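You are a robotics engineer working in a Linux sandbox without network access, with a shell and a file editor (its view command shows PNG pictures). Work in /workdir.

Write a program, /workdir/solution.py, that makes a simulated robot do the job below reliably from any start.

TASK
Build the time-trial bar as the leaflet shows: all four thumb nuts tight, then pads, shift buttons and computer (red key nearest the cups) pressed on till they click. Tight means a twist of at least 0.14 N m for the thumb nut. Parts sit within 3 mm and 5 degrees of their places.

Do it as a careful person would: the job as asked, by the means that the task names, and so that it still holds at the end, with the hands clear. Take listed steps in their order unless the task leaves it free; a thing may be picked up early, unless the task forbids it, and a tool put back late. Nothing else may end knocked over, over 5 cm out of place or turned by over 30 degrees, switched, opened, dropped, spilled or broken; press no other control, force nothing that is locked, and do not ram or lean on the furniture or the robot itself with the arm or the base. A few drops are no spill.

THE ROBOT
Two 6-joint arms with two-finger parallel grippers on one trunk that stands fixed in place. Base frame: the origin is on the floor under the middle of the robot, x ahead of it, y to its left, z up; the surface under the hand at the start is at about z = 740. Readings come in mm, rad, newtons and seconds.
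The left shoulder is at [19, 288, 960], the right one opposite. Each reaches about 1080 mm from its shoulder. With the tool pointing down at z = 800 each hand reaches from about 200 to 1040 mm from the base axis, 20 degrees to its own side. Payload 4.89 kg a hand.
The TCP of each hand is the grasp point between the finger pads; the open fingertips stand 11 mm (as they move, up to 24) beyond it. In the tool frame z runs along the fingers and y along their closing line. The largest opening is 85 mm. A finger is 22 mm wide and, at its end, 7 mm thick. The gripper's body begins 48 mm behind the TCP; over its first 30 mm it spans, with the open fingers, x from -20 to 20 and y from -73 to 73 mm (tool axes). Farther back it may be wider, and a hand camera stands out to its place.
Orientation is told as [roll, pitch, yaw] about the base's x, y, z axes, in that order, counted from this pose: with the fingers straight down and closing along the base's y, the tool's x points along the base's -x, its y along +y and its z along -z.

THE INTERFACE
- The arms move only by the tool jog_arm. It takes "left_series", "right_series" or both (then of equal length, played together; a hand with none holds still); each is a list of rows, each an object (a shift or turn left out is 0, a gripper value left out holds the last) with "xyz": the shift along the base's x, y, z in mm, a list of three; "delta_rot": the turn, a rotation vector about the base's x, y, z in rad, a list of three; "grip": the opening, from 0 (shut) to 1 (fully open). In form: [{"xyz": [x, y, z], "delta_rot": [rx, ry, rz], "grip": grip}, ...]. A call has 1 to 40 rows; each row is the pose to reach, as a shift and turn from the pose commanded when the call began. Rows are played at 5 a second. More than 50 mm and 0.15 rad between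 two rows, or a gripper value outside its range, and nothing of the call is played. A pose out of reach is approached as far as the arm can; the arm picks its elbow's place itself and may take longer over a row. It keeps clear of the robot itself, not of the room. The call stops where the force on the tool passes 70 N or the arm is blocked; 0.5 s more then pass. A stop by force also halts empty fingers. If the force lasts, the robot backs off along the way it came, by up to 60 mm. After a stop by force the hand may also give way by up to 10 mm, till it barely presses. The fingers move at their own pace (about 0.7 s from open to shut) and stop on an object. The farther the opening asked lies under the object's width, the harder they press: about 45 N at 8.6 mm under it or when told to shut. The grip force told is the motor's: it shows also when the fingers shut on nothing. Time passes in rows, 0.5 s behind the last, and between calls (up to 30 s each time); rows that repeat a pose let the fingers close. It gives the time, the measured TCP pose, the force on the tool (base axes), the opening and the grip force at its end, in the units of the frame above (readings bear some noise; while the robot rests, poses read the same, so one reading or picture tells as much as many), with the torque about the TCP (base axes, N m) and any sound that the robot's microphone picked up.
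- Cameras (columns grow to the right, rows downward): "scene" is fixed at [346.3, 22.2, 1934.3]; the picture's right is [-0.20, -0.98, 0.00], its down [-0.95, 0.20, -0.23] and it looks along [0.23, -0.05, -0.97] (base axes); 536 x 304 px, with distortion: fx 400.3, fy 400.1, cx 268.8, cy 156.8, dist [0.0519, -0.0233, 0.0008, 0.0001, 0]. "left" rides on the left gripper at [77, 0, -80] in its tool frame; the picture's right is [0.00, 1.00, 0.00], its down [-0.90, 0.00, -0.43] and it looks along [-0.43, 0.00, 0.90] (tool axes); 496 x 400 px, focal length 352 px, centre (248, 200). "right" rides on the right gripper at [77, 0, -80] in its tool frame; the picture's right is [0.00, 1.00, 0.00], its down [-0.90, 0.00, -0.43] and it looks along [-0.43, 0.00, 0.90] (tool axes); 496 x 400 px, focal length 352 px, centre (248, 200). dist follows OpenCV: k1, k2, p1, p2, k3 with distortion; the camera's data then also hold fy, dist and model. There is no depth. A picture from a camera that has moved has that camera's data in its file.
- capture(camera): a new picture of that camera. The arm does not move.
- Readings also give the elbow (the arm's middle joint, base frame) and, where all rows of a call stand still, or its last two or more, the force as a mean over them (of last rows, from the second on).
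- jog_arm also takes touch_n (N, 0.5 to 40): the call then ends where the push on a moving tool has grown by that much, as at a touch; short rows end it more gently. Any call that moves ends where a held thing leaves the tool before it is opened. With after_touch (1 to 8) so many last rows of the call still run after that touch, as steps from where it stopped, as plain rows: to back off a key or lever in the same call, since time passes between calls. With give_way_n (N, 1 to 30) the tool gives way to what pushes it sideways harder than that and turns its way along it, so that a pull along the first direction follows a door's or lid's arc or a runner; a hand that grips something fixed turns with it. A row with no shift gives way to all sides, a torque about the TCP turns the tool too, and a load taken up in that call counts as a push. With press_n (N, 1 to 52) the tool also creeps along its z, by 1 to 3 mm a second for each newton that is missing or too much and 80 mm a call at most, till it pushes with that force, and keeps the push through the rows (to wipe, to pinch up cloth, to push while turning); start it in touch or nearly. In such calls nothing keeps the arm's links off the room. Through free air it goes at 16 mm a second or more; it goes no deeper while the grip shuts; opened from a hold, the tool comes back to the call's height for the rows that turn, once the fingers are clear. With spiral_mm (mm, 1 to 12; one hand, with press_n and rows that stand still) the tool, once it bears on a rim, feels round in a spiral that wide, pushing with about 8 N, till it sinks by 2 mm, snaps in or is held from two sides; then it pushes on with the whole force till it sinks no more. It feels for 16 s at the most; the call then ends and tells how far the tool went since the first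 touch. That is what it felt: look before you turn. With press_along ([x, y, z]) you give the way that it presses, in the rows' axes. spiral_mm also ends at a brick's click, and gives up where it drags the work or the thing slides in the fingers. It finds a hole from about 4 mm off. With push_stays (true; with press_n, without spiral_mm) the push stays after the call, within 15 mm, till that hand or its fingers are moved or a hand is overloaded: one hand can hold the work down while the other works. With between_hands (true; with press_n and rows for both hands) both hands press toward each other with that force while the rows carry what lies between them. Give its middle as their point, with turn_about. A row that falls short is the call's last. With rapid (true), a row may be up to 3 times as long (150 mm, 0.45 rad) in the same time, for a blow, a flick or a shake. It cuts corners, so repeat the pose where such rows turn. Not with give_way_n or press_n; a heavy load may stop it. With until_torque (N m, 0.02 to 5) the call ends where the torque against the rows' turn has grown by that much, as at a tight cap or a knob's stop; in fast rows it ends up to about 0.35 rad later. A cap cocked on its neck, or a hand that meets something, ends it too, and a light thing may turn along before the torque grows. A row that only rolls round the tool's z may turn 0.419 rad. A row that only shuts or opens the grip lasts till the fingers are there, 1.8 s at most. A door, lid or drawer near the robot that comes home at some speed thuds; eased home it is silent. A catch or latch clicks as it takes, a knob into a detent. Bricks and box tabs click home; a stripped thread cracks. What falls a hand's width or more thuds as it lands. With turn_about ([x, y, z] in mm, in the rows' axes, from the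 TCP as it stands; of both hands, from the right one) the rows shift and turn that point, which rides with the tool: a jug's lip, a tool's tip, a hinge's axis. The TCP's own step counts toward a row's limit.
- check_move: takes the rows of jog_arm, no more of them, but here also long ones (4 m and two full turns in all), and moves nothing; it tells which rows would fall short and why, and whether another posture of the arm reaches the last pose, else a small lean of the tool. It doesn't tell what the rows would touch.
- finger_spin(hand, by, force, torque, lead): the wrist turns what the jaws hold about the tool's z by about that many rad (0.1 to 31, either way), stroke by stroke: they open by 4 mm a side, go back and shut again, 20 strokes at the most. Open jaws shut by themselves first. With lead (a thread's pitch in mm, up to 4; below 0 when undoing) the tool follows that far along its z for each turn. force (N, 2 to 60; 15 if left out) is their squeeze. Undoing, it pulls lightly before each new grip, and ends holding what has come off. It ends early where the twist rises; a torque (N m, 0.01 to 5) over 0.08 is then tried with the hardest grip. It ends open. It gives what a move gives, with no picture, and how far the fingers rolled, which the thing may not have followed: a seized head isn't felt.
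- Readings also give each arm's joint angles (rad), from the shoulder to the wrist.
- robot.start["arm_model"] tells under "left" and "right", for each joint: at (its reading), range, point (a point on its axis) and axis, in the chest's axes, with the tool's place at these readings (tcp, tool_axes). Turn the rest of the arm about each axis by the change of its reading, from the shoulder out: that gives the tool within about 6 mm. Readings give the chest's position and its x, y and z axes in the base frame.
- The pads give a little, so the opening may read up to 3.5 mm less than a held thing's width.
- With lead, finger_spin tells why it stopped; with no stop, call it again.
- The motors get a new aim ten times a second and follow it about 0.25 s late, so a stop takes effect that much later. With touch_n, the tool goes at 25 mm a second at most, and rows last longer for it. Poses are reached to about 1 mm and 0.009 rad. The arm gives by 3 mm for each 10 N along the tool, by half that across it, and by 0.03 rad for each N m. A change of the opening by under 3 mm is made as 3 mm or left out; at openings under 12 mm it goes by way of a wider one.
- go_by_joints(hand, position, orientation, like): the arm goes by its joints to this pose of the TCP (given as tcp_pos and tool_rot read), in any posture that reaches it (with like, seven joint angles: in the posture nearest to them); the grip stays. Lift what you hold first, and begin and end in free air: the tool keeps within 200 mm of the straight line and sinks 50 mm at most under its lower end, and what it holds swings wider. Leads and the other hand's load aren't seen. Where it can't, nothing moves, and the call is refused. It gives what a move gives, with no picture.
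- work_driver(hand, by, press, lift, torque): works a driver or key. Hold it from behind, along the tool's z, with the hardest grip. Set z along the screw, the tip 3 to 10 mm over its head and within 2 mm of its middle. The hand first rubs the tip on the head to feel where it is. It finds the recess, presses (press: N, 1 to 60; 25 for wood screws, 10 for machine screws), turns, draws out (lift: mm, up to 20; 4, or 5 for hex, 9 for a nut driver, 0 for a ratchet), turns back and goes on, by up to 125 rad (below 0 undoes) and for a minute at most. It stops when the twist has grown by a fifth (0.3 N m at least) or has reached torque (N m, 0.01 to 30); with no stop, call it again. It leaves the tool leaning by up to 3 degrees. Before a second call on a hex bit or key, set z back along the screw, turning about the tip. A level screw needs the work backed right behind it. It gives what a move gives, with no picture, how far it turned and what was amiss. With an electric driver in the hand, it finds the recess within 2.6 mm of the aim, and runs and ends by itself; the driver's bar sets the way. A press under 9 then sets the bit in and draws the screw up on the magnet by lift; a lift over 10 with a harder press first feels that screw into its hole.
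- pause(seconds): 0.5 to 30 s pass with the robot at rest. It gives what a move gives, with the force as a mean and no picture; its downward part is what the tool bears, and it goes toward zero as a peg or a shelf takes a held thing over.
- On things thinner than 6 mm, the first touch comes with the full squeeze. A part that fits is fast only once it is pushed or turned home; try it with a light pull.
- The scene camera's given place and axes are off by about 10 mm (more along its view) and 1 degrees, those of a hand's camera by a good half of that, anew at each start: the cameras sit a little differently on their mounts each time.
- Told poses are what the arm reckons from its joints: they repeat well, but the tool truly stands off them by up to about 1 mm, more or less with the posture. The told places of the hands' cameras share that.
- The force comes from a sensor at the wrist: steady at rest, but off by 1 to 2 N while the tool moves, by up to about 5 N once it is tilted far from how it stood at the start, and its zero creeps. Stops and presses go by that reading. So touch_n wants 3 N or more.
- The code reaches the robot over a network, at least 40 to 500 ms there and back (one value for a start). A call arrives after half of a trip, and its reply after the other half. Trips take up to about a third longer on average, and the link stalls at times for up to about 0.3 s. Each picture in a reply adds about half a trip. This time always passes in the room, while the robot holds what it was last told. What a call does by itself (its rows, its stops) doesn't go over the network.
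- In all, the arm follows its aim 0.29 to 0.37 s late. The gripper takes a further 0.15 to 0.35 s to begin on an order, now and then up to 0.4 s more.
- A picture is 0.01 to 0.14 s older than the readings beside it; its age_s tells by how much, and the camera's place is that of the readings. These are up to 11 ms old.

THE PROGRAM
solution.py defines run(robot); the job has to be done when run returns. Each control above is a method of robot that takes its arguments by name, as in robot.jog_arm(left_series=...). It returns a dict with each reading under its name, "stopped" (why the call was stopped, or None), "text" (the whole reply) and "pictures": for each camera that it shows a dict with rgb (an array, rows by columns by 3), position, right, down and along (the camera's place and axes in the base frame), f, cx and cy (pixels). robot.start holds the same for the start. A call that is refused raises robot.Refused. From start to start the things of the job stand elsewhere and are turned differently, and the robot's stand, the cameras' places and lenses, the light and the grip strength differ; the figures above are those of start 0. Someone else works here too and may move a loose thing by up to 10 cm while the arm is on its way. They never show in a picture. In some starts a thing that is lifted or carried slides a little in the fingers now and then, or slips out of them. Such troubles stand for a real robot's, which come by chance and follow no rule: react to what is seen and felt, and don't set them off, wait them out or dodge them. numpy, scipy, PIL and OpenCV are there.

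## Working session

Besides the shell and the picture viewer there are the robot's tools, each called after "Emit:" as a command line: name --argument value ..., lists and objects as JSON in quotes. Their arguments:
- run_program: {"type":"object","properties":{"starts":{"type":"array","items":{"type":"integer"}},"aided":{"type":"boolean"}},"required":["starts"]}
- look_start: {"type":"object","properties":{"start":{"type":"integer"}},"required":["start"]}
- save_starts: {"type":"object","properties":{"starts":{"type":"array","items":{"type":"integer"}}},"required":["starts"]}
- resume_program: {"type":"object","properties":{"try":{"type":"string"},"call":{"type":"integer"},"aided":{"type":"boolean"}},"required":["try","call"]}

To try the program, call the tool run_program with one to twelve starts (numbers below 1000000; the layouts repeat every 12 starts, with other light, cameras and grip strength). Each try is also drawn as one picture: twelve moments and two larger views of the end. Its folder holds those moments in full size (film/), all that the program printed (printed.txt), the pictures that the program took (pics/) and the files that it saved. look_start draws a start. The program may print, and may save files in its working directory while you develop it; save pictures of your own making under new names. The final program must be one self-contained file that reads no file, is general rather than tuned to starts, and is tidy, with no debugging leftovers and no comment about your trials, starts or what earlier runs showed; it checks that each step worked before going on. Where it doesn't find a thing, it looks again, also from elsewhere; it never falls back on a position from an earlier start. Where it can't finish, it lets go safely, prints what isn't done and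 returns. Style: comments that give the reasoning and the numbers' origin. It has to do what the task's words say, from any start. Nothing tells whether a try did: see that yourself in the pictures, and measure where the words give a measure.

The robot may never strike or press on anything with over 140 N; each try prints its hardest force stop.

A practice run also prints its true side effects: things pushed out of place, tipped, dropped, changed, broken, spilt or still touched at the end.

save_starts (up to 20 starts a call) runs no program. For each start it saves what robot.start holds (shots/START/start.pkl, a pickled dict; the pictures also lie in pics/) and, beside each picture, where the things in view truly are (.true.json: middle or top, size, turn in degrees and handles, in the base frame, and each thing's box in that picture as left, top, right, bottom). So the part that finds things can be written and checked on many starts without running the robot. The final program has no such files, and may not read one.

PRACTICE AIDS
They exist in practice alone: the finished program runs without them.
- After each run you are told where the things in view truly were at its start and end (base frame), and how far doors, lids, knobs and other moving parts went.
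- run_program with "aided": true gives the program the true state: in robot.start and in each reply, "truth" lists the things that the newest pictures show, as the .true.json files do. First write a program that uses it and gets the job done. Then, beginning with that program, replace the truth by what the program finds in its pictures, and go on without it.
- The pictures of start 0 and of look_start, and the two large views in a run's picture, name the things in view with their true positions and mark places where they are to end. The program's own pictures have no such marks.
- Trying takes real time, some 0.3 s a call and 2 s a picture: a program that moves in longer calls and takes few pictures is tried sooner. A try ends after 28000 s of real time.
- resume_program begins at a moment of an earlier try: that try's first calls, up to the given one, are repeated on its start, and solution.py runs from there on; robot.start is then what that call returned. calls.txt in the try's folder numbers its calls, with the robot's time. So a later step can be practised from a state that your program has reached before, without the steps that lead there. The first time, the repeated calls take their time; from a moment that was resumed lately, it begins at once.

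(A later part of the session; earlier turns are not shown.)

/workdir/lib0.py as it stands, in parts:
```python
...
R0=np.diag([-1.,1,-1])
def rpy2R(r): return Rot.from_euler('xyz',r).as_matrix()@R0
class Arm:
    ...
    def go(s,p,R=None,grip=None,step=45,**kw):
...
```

View /workdir/v/a.png

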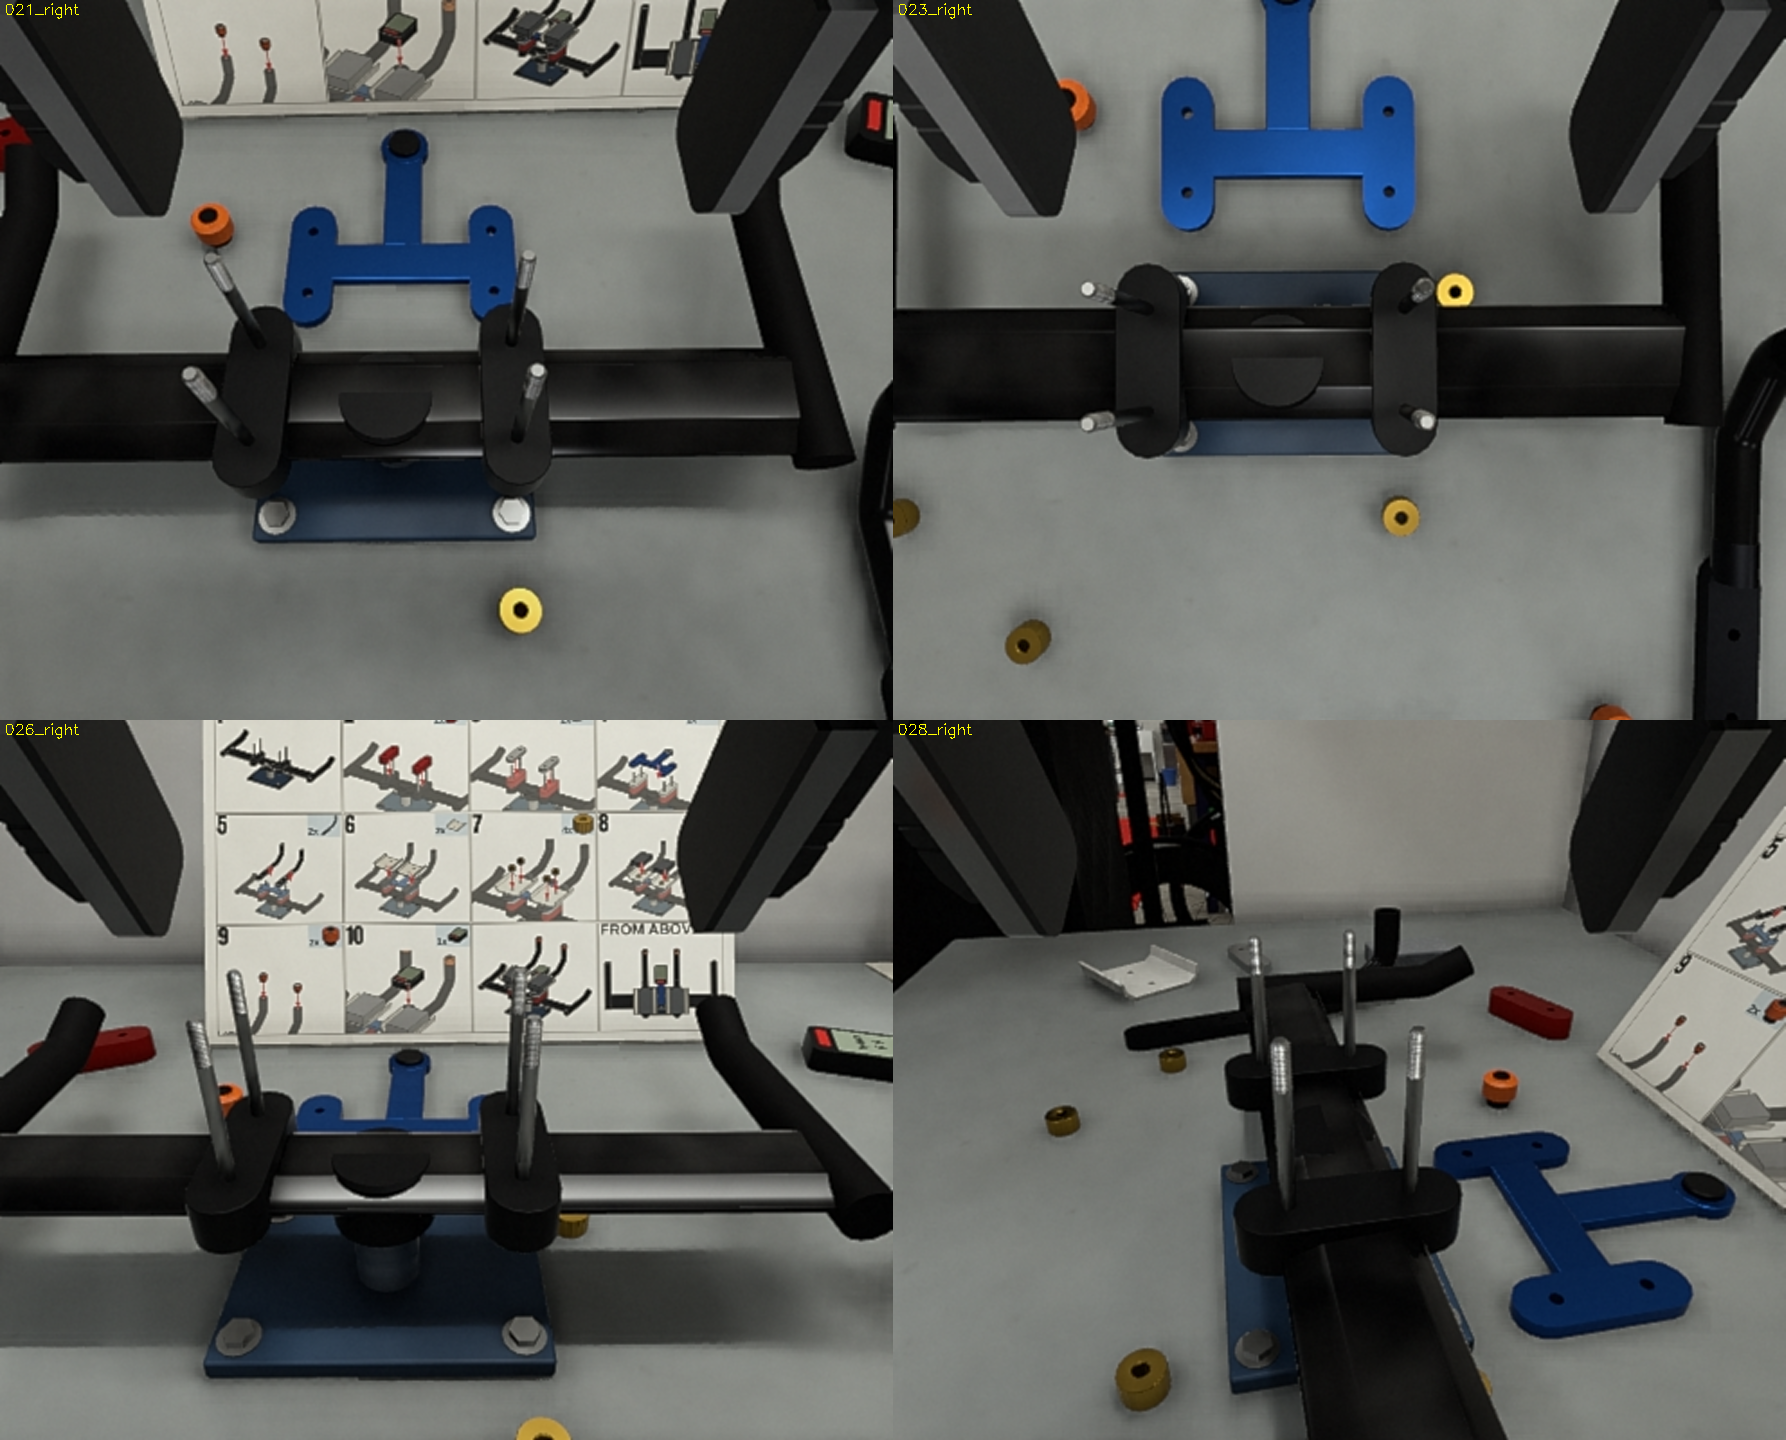

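View /workdir/runs/003_start1/film.png

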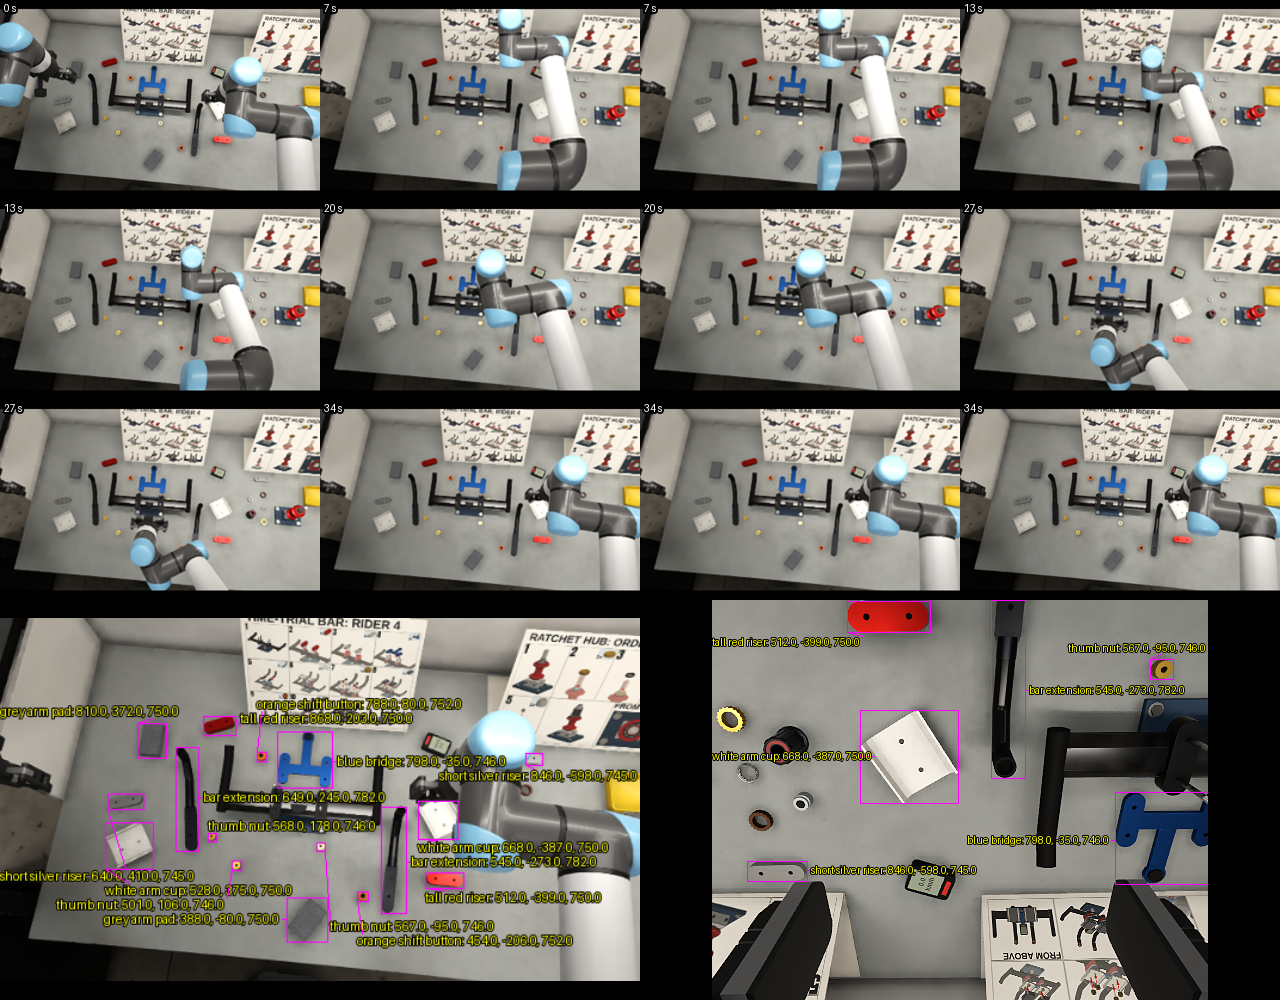

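Emit:
save_starts --starts '[12,13,17,29]'

```text
shots/12: start.pkl, pics/000_scene.true.json, pics/000_right.true.json, pics/000_left.true.json
shots/13: start.pkl, pics/000_scene.true.json, pics/000_right.true.json, pics/000_left.true.json
shots/17: start.pkl, pics/000_scene.true.json, pics/000_right.true.json, pics/000_left.true.json
shots/29: start.pkl, pics/000_scene.true.json, pics/000_right.true.json, pics/000_left.true.json
```

```bash
cd /workdir; cat > t1.py <<'EOF'
import pickle,json,numpy as np,cv2
from lib0 import *
for s in [0,12,1,13,5,17,29]:
    d=pickle.load(open(f'shots/{s}/start.pkl','rb'))
    t=json.load(open(f'shots/{s}/pics/000_scene.true.json'))['things']
    print(s,t[0]['centre'],t[4]['centre'],t[4]['yaw'],d['left_tcp_pos'],d['pictures']['scene']['position'])
    for h in ('left','right'):
        p=d['pictures'][h];R=rpy2R(d[h+'_tool_rot'])
        print('   ',np.round(R.T@(p['position']-d[h+'_tcp_pos']),2),np.round(R.T@p['along'],4),np.round(R.T@p['right'],4))
ims=[]
for s in range(12):
    d=pickle.load(open(f'shots/{s}/start.pkl','rb'))
    ims.append(d['pictures']['right']['rgb'][:,:,::-1])
cv2.imwrite('v/a.png',np.vstack([np.hstack(ims[i:i+4]) for i in range(0,12,4)]))
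EOF
python3 t1.py
```

```text
0 [627.0, 342.0, 750.0] [798.0, -31.0, 746.0] -88.0 [545.4, 130.1, 1135.4] [ 346.3   22.2 1934.3]
    [ 77.8   -0.61 -80.5 ] [-0.43    0.002   0.9029] [-4.0e-04  1.0e+00 -2.4e-03]
    [ 76.7  -0.6 -80.2] [-0.43    0.0022  0.9028] [ 5.0e-04  1.0e+00 -2.2e-03]
12 [627.0, 342.0, 750.0] [798.0, -31.0, 746.0] -88.0 [541.8, 143.2, 1043.6] [ 373.  -150.8 1925.2]
    [ 77.96  -0.1  -80.14] [-4.300e-01  7.000e-04  9.027e-01] [ 1.1e-03  1.0e+00 -2.0e-04]
    [ 77.2  -0.9 -80.3] [-4.297e-01  8.000e-04  9.030e-01] [ 1.3e-03  1.0e+00 -3.0e-04]
1 [868.0, 203.0, 750.0] [798.0, -35.0, 746.0] -90.0 [612.3, 260.3, 1139.6] [ 324.9 -125.  1971. ]
    [ 76.9   -1.61 -80.4 ] [-4.311e-01  9.000e-04  9.022e-01] [ 9.e-04  1.e+00 -5.e-04]
    [ 75.9   -0.36 -80.6 ] [-4.313e-01  2.000e-04  9.023e-01] [-6.e-04  1.e+00 -5.e-04]
13 [868.0, 203.0, 750.0] [798.0, -35.0, 746.0] -90.0 [532.7, 173.6, 1064.9] [ 332.6  -48.1 1972.6]
    [ 75.5    0.35 -80.1 ] [-4.291e-01  4.000e-04  9.033e-01] [7.e-04 1.e+00 0.e+00]
    [ 76.8   0.7 -80.4] [-4.302e-01  6.000e-04  9.028e-01] [-0.001   1.     -0.0012]
5 [867.0, 447.0, 750.0] [880.0, -83.0, 746.0] 96.0 [523.4, 201.1, 1149.9] [  397.3 -1090.6  1708.3]
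    [ 76.3   -1.25 -80.6 ] [-4.307e-01  6.000e-04  9.025e-01] [-0.0014  1.     -0.0014]
    [ 76.24   0.45 -80.45] [-4.308e-01  3.000e-04  9.025e-01] [-0.0016  1.     -0.0012]
17 [867.0, 447.0, 750.0] [880.0, -83.0, 746.0] 95.0 [515.0, 221.8, 1093.4] [ 477.2  176.7 1937. ]
    [ 75.9   0.3 -80.5] [-4.308e-01  1.000e-04  9.024e-01] [-9.e-04  1.e+00 -5.e-04]
    [ 76.74   0.91 -80.35] [-4.298e-01  5.000e-04  9.030e-01] [ 1.e-04  1.e+00 -4.e-04]
29 [867.0, 447.0, 750.0] [880.0, -83.0, 746.0] 95.0 [509.9, 232.0, 1053.9] [ 398.2  190.8 1911.9]
    [ 76.28   0.35 -80.32] [-0.4307 -0.0013  0.9025] [-0.      1.      0.0014]
    [ 76.78   0.41 -80.61] [-4.303e-01  3.000e-04  9.026e-01] [-3.e-04  1.e+00 -4.e-04]
```

View /workdir/v/a.png

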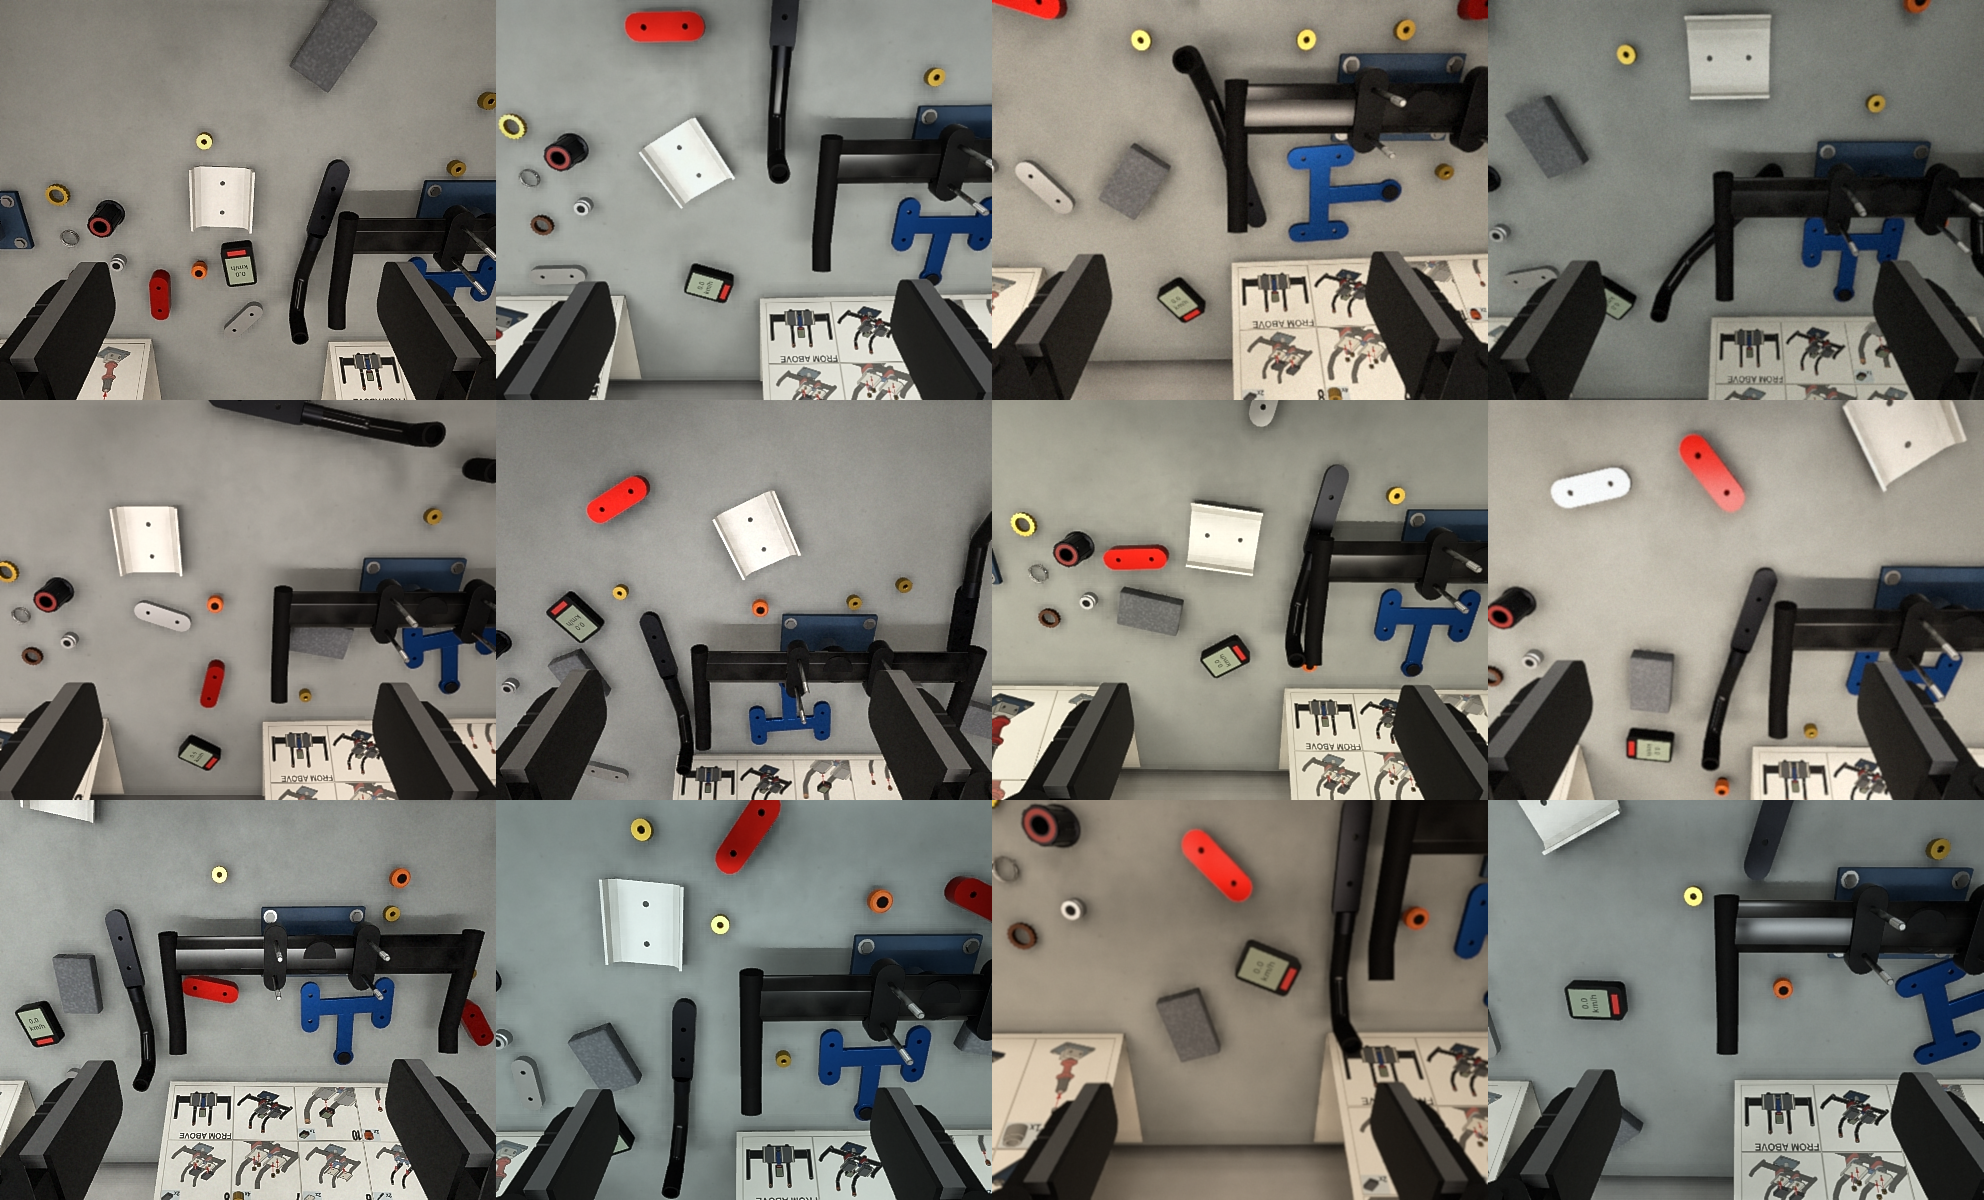

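```bash
cd /workdir; cat >> lib0.py <<'EOF'
SHOTS=[]
def shot(a,tag):
    o=a.r.capture(camera=a.h); p=dict(o['pictures'][a.h]); p['tag']=tag;p['hand']=a.h
    p['read']={k:v for k,v in a.last.items() if k not in('pictures','text')}
    SHOTS.append(p); return p
def look(s,target,dist,az=0,el=64.5,tag='',grip=None):
    R=Rot.from_euler('z',az,degrees=True).as_matrix()@Rot.from_euler('y',-(64.5-el),degrees=True).as_matrix()@R0
    al=R@np.array([-.43,0,.903]); c=np.array(target)-al*dist
    s.go(c-R@np.array([77,0,-80.]),R,grip=grip)
    return shot(s,tag)
def dump(): pickle.dump(SHOTS,open('shots.pkl','wb'))
def yawR(a): return Rot.from_euler('z',a,degrees=True).as_matrix()@R0
EOF
cat > solution.py <<'EOF'
import sys; sys.path.insert(0,'/workdir')
from lib0 import *
def run(robot):
    L=Arm(robot,'left'); R=Arm(robot,'right')
    L.go([450,450,1100])
    # roll series
    for z in (1050,960):
        for a in (0,-45,-90,-135,0,45,90,135) if z==960 else (0,-90,0,90):
            if a==0: R.go([720,-35,z],yawR(0))
            R.go([720,-35,z],yawR(a)); shot(R,'roll')
        R.go([720,-35,z],yawR(0))
    for g in (0,.15,.3,.5,.75,1):
        R.go([520,-100,960],yawR(0),grip=g); R.go([520,-100,960],grip=g); shot(R,'fing')
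    S=[655,-35,840]
    for az,el,d in ((0,64.5,220),(0,89,230),(0,40,230),(0,15,260),(45,25,300),(85,12,400),(85,45,260),(0,64.5,330),(-60,45,260)):
        R.go(R.p+[0,0,60]); look(R,S,d,az,el,'stand')
    R.go([600,-200,1050],yawR(0))
    look(R,[700,-220,820],260,80,15,'horn'); R.go(R.p+[0,0,100])
    look(R,[700,-220,820],260,0,89,'horn')
    for n,t,views in (('red',[512,-399,750],((0,89,160),(0,35,170))),('cup',[668,-387,750],((0,89,180),(30,35,190),(30,64,170))),
        ('ext',[545,-273,770],((90,89,260),(87,25,280),(0,64,260))),('exttip',[655,-280,815],((0,64,160),(87,30,170))),
        ('pad',[388,-80,750],((0,89,170),(60,35,190))),('but',[454,-206,752],((0,89,150),(60,25,170))),('nut',[567,-95,746],((60,30,170),)),
        ('comp',[850,-350,750],((0,89,190),(0,45,190))),('sil',[846,-598,745],((0,89,170),))):
        for az,el,d in views:
            R.go([R.p[0],R.p[1],1000]); R.go([t[0],t[1],1000],yawR(az)); look(R,t,d,az,el,n)
    R.go([R.p[0],R.p[1],1050]);R.go([600,-300,1100],R0)
    dump()
EOF
```

```text
(no output)
```

Emit:
run_program --starts '[1]'

```text
start 1: the program ran to its end; ended at 245 s after 156 calls; force stops 2, the hardest at 89 N; side effects: none; picture: runs/005_start1/film.png
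truly, at the start (base frame, mm): tall red riser middle [868.0, 203.0, 750.0], turned 23.0 degrees; tall red riser middle [512.0, -399.0, 750.0], turned 0.0 degrees; short silver riser middle [640.0, 410.0, 745.0], turned 17.0 degrees; short silver riser middle [846.0, -598.0, 745.0], turned 1.0 degrees; blue bridge middle [798.0, -35.0, 746.0], turned -90.0 degrees; bar extension middle [649.0, 245.0, 782.0], turned -79.0 degrees; bar extension middle [545.0, -273.0, 782.0], turned -93.0 degrees; white arm cup middle [528.0, 375.0, 750.0], turned 33.0 degrees; white arm cup middle [668.0, -387.0, 750.0], turned 120.0 degrees; thumb nut middle [501.0, 106.0, 746.0], turned 19.0 degrees; grey arm pad middle [810.0, 372.0, 750.0], turned -89.0 degrees; orange shift button middle [788.0, 80.0, 752.0], turned 34.0 degrees; thumb nut middle [568.0, 178.0, 746.0], turned -154.0 degrees; thumb nut middle [567.0, -95.0, 746.0], turned 108.0 degrees; grey arm pad middle [388.0, -80.0, 750.0], turned -123.0 degrees; orange shift button middle [454.0, -206.0, 752.0], turned -155.0 degrees
truly, at the end (base frame, mm): tall red riser middle [868.0, 203.0, 750.0], turned 23.0 degrees; short silver riser middle [640.0, 410.0, 745.0], turned 17.0 degrees; short silver riser middle [846.0, -598.0, 745.0], turned 1.0 degrees; blue bridge middle [798.0, -35.0, 746.0], turned -90.0 degrees; bar extension middle [649.0, 245.0, 782.0], turned -79.0 degrees; bar extension middle [545.0, -273.0, 782.0], turned -93.0 degrees; white arm cup middle [528.0, 375.0, 750.0], turned 33.0 degrees; white arm cup middle [668.0, -387.0, 750.0], turned 120.0 degrees; thumb nut middle [501.0, 106.0, 746.0], turned 19.0 degrees; grey arm pad middle [810.0, 372.0, 750.0], turned -89.0 degrees; orange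 shift button middle [788.0, 80.0, 752.0], turned 34.0 degrees; thumb nut middle [568.0, 178.0, 746.0], turned -154.0 degrees; thumb nut middle [567.0, -95.0, 746.0], turned 108.0 degrees; grey arm pad middle [388.0, -80.0, 750.0], turned -123.0 degrees; orange shift button middle [454.0, -206.0, 752.0], turned -155.0 degrees; bike computer middle [858.0, -362.0, 749.0], turned 162.0 degrees
STOPPED stopped in row 6 (right hand): the force on the tool passed its limit at 81 N (the readings are from after the stop); the commanded pose is now the measured one
STOPPED stopped in row 7 (right hand): the force on the tool passed its limit at 89 N (the readings are from after the stop); the commanded pose is now the measured one
```

```bash
cd /workdir; cat > ms.py <<'EOF'
import sys,pickle,cv2,numpy as np
# ms.py pkl cols scale idx...
S=pickle.load(open(sys.argv[1],'rb')); cols=int(sys.argv[2]); sc=float(sys.argv[3])
idx=eval(sys.argv[4]); g=float(sys.argv[5]) if len(sys.argv)>5 else 1
ims=[]
for i in idx:
    im=S[i]['rgb'][::-1,::-1,::-1]
    im=(255*(im/255.)**g).astype(np.uint8)
    im=cv2.resize(im,None,fx=sc,fy=sc,interpolation=cv2.INTER_CUBIC if sc>1 else cv2.INTER_AREA)
    cv2.putText(im,f"{i} {S[i].get('tag','')}",(4,14),0,.5,(0,255,255),1); ims.append(im)
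while len(ims)%cols: ims.append(np.zeros_like(ims[0]))
cv2.imwrite('v/a.png',np.vstack([np.hstack(ims[i:i+cols]) for i in range(0,len(ims),cols)]))
EOF
python3 - <<'EOF'
import pickle
from lib0 import *
S=pickle.load(open('runs/005_start1/shots.pkl','rb'))
for i,p in enumerate(S):
    d=p['read'];h='right';R=rpy2R(d[h+'_tool_rot'])
    print(i,p['tag'],d[h+'_tcp_pos'],np.round(R.T@(p['position']-d[h+'_tcp_pos']),2),np.round(R.T@p['along'],4),np.round(R.T@p['right'],4),d['right_finger_gap'],bool(d['stopped']))
EOF
python3 ms.py runs/005_start1/shots.pkl 4 1 "range(18,30)" 0.6
```

```text
0 roll [720.1, -34.4, 1050.2] [ 75.94  -0.2  -80.35] [-0.43   -0.0012  0.9029] [-5.0e-04  1.0e+00  1.2e-03] 85.3 False
1 roll [720.1, -34.3, 1050.2] [ 76.54   0.61 -80.25] [-4.300e-01 -1.000e-04  9.029e-01] [2.e-04 1.e+00 3.e-04] 85.3 False
2 roll [720.1, -34.9, 1050.0] [ 7.604e+01 -5.000e-02 -8.055e+01] [-0.43   -0.0012  0.9028] [2.0e-04 1.0e+00 1.5e-03] 85.3 False
3 roll [720.1, -34.8, 1050.0] [ 77.2   -0.76 -80.5 ] [-4.305e-01 -4.000e-04  9.026e-01] [-1.3e-03  1.0e+00 -1.0e-04] 85.3 False
4 roll [720.5, -34.5, 960.3] [ 7.624e+01 -5.000e-02 -8.065e+01] [-4.309e-01 -9.000e-04  9.024e-01] [1.e-04 1.e+00 1.e-03] 85.3 False
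5 roll [720.5, -34.5, 960.3] [ 76.26   0.36 -80.51] [-4.297e-01  3.000e-04  9.029e-01] [8.e-04 1.e+00 1.e-04] 85.3 False
6 roll [720.4, -34.4, 960.3] [ 76.74   0.88 -80.55] [-4.311e-01  5.000e-04  9.023e-01] [ 4.e-04  1.e+00 -3.e-04] 85.3 False
7 roll [720.4, -34.8, 960.3] [ 77.34   0.71 -80.45] [-4.302e-01  4.000e-04  9.027e-01] [ 8.e-04  1.e+00 -0.e+00] 85.3 False
8 roll [720.2, -34.7, 960.3] [ 75.98  -0.41 -80.5 ] [-4.302e-01  3.000e-04  9.027e-01] [-3.e-04  1.e+00 -5.e-04] 85.3 False
9 roll [720.2, -34.6, 960.2] [ 76.4   -0.76 -80.6 ] [-0.4296  0.      0.903 ] [-4.e-04  1.e+00 -2.e-04] 85.3 False
10 roll [720.2, -34.5, 960.3] [ 77.24  -0.63 -80.25] [-4.305e-01 -9.000e-04  9.026e-01] [-7.e-04  1.e+00  6.e-04] 85.3 False
11 roll [720.1, -35.4, 960.5] [ 77.62  -0.25 -80.06] [-0.4303 -0.001   0.9027] [-1.e-03  1.e+00  7.e-04] 85.3 False
12 fing [520.0, -100.2, 960.6] [ 75.92  -0.11 -80.08] [-4.318e-01  3.000e-04  9.019e-01] [9.e-04 1.e+00 2.e-04] 0.0 False
13 fing [520.0, -100.2, 960.6] [ 75.92  -0.11 -80.08] [-4.319e-01  3.000e-04  9.019e-01] [9.e-04 1.e+00 1.e-04] 12.7 False
14 fing [520.0, -100.2, 960.6] [ 75.92  -0.11 -80.08] [-4.319e-01  3.000e-04  9.019e-01] [9.e-04 1.e+00 1.e-04] 26.0 False
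15 fing [520.0, -100.2, 960.6] [ 75.92  -0.11 -80.08] [-4.319e-01  3.000e-04  9.019e-01] [9.e-04 1.e+00 1.e-04] 42.8 False
16 fing [520.0, -100.2, 960.6] [ 75.92  -0.11 -80.08] [-4.319e-01  3.000e-04  9.019e-01] [9.e-04 1.e+00 1.e-04] 64.0 False
17 fing [520.0, -100.2, 960.6] [ 75.92  -0.11 -80.08] [-4.319e-01  3.000e-04  9.019e-01] [9.e-04 1.e+00 1.e-04] 84.8 False
18 stand [637.9, -34.8, 958.4] [ 76.32  -0.26 -80.48] [-4.315e-01 -2.000e-04  9.021e-01] [-6.e-04  1.e+00 -1.e-04] 84.8 False
19 stand [688.2, -34.4, 965.4] [ 76.36  -0.3  -80.64] [-4.310e-01  2.000e-04  9.024e-01] [-1.e-04  1.e+00 -3.e-04] 84.8 False
20 stand [582.7, -35.0, 947.6] [ 76.14  -0.3  -80.02] [-4.301e-01 -1.000e-04  9.028e-01] [1.e-04 1.e+00 1.e-04] 84.8 False
21 stand [514.8, -35.1, 914.0] [ 76.05   0.14 -79.87] [-0.4302 -0.0019  0.9028] [-3.0e-04  1.0e+00  1.9e-03] 84.8 False
22 stand [540.9, -149.0, 954.2] [ 76.33  -0.54 -79.96] [-0.4305 -0.001   0.9025] [1.0e-04 1.0e+00 1.1e-03] 84.8 False
23 stand [631.0, -314.7, 935.8] [ 76.51  -0.66 -80.31] [-4.293e-01  3.000e-04  9.031e-01] [ 1.e-04  1.e+00 -1.e-04] 84.8 False
24 stand [648.2, -118.5, 974.6] [ 77.32  -1.05 -80.39] [-4.304e-01  3.000e-04  9.027e-01] [ 5.e-04  1.e+00 -1.e-04] 84.8 False
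25 stand [590.4, -34.7, 1058.4] [ 76.26  -0.36 -80.33] [-4.306e-01 -5.000e-04  9.025e-01] [-5.e-04  1.e+00  3.e-04] 84.8 False
26 stand [613.4, 37.8, 974.5] [ 76.25   0.53 -80.32] [-0.431   0.001   0.9024] [ 5.e-04  1.e+00 -8.e-04] 84.8 False
27 horn [675.8, -358.3, 894.1] [ 76.37  -0.82 -80.22] [-4.291e-01 -4.000e-04  9.033e-01] [8.000e-04 9.999e-01 8.000e-04] 84.8 False
28 horn [733.1, -219.6, 975.3] [ 76.37  -0.45 -80.73] [-4.297e-01 -5.000e-04  9.030e-01] [-2.e-04  1.e+00  5.e-04] 84.8 False
29 red [546.1, -398.8, 805.4] [ 76.28  -0.16 -81.2 ] [-4.302e-01 -6.000e-04  9.028e-01] [9.0e-04 1.0e+00 1.1e-03] 84.8 False
30 red [479.9, -399.1, 815.9] [ 76.03  -0.14 -80.12] [-4.314e-01 -8.000e-04  9.021e-01] [-5.e-04  1.e+00  7.e-04] 84.8 False
31 cup [702.0, -386.5, 825.1] [ 76.65  -0.47 -80.55] [-0.4313  0.      0.9022] [6.e-04 1.e+00 2.e-04] 84.8 False
32 cup [625.5, -411.9, 827.7] [ 76.22  -0.46 -80.03] [-4.311e-01  2.000e-04  9.023e-01] [8.e-04 1.e+00 0.e+00] 84.8 False
33 cup [670.9, -385.0, 823.7] [ 76.3   -0.45 -80.5 ] [-4.289e-01 -9.000e-04  9.034e-01] [-4.e-04  1.e+00  7.e-04] 84.8 False
34 ext [545.1, -240.4, 925.9] [ 77.45  -0.84 -80.36] [-0.4296 -0.      0.9031] [-4.e-04  1.e+00 -2.e-04] 84.8 False
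35 ext [538.1, -416.2, 875.8] [ 76.3   -0.75 -80.36] [-4.292e-01  9.000e-04  9.032e-01] [ 1.e-03  1.e+00 -6.e-04] 84.8 False
36 ext [509.1, -273.0, 924.5] [ 76.26  -0.12 -80.71] [-0.4313 -0.      0.9023] [1.e-04 1.e+00 1.e-04] 84.8 False
37 exttip [663.0, -279.8, 880.0] [ 75.98  -0.11 -80.49] [-4.303e-01 -6.000e-04  9.027e-01] [-5.e-04  1.e+00  4.e-04] 84.8 False
38 exttip [653.1, -318.8, 878.4] [ 76.37  -0.56 -80.1 ] [-4.295e-01 -7.000e-04  9.031e-01] [-2.e-04  1.e+00  9.e-04] 84.8 False
39 pad [422.3, -80.1, 815.5] [ 76.52  -0.26 -80.5 ] [-4.319e-01  5.000e-04  9.019e-01] [ 2.e-04  1.e+00 -5.e-04] 84.8 False
40 pad [363.8, -122.2, 827.7] [ 76.4   -0.79 -80.01] [-4.303e-01  1.000e-04  9.026e-01] [5.e-04 1.e+00 2.e-04] 84.8 False
41 but [489.2, -206.3, 797.5] [ 7.645e+01  5.000e-02 -8.062e+01] [-4.309e-01 -3.000e-04  9.024e-01] [-1.e-04  1.e+00  3.e-04] 84.8 False
42 but [432.6, -244.0, 811.2] [ 76.33  -0.49 -80.21] [-4.299e-01 -5.000e-04  9.029e-01] [4.e-04 1.e+00 8.e-04] 84.8 False
43 nut [548.4, -128.1, 809.1] [ 76.42  -0.6  -80.29] [-4.300e-01 -3.000e-04  9.029e-01] [1.e-03 1.e+00 9.e-04] 84.8 False
44 comp [877.3, -350.3, 861.8] [ 76.75   0.   -81.34] [-4.316e-01 -1.000e-04  9.021e-01] [-5.e-04  1.e+00 -2.e-04] 84.8 False
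45 comp [818.1, -355.1, 755.6] [ 74.55  -1.09 -79.61] [-0.425   0.0051  0.9051] [ 0.0015  1.     -0.005 ] 85.5 True
46 sil [882.7, -604.1, 757.3] [ 75.66  -0.37 -80.39] [-4.317e-01 -2.000e-04  9.021e-01] [-4.e-04  1.e+00  1.e-04] 84.8 True
```

View /workdir/v/a.png

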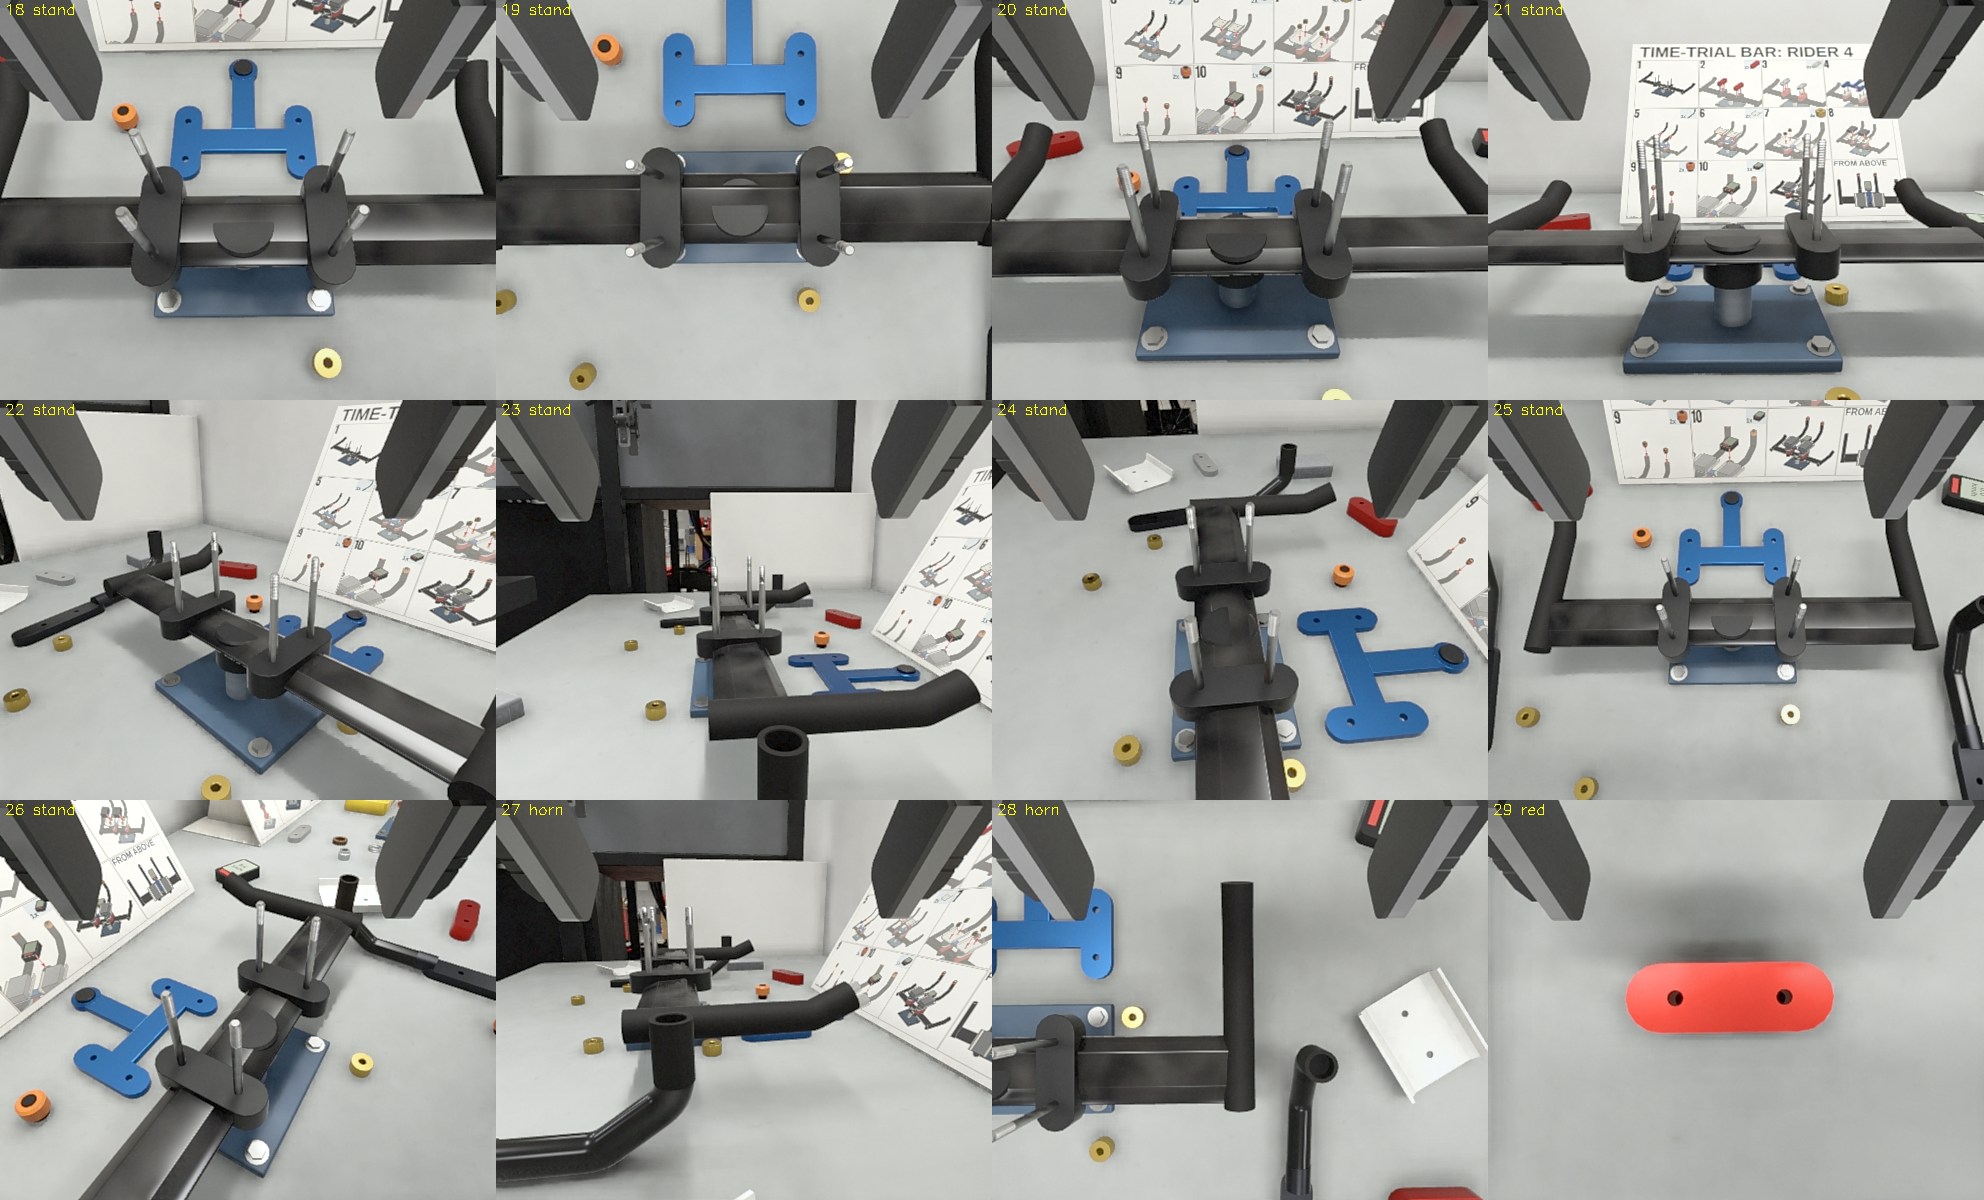

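```bash
cd /workdir; python3 - <<'EOF'
import pickle
S=pickle.load(open('runs/005_start1/shots.pkl','rb'))
for i in (43,44,45): print({k:v for k,v in S[i]['read'].items() if not k.startswith('left')})
EOF
python3 ms.py runs/005_start1/shots.pkl 4 1 "range(30,46)" 0.6
```

```text
{'stopped': None, 'time': 221.0, 'right_tcp_pos': [548.4, -128.1, 809.1], 'right_tool_rot': [0.007, -0.601, 1.042], 'right_force': [0.3, 0.2, 1.4], 'right_mean force': [0.74, 0.15, 1.47], 'right_ft_torque': [-0.14, 0.14, -0.05], 'right_finger_gap': 84.8, 'right_grip_force': 0.1, 'right_joint angles': [0.091, 0.482, 0.0, 2.283, 3.136, 1.089, -0.86], 'right_elbow': [255.0, -395.0, 1336.9], "right joints allow a turn about the tool's z of": [3.84, -2.094], 'chest position': [0.1, -0.1, 959.9], 'chest axes': [[1.0, 0.0, 0.0], [0.0, 1.0, 0.0001], [0.0, -0.0001, 1.0]]}
{'stopped': None, 'time': 227.9, 'right_tcp_pos': [877.3, -350.3, 861.8], 'right_tool_rot': [0.0, 0.354, 0.0], 'right_force': [2.2, -0.6, -1.4], 'right_ft_torque': [0.08, 0.36, -0.03], 'right_finger_gap': 84.8, 'right_grip_force': 0.1, 'right_joint angles': [-0.072, 1.332, 0.0, 0.079, 1.058, 1.595, -0.066], 'right_elbow': [471.9, -443.1, 1061.1], 'right hand out of reach, approached as far as the arm can': 'row 4 (row 4: joint 3 at its end (1 is at the shoulder); short by 28.0 mm and 0.07 rad)', "right joints allow a turn about the tool's z of": [2.967, -2.967], 'chest position': [0.1, 0.0, 959.9], 'chest axes': [[1.0, 0.0, 0.0], [0.0, 1.0, 0.0], [0.0, 0.0, 1.0]]}
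{'stopped': 'stopped in row 6 (right hand): the force on the tool passed its limit at 81 N (the readings are from after the stop); the commanded pose is now the measured one', 'time': 233.0, 'right_tcp_pos': [818.1, -355.1, 755.6], 'right_tool_rot': [-0.044, -0.464, 0.007], 'right_force': [-1.7, 1.2, 5.2], 'right_mean force': [5.66, -11.75, 67.03], 'right_ft_torque': [0.14, 0.24, -0.03], 'right_finger_gap': 85.5, 'right_grip_force': 1.8, 'right_joint angles': [-0.091, 0.845, 0.0, 1.66, 2.971, 1.571, -0.087], 'right_elbow': [377.0, -442.1, 1242.1], "right joints allow a turn about the tool's z of": [3.142, -2.967], 'chest position': [-0.1, 0.0, 959.9], 'chest axes': [[1.0, 0.0, 0.0002], [0.0, 1.0, 0.0], [-0.0002, 0.0, 1.0]], 'stops so far': '1, the hardest at 81 N', 'stopped in row 6 (right hand)': 'the force on the tool passed its limit at 81 N (the readings are from after the stop); the commanded pose is now the measured one'}
```

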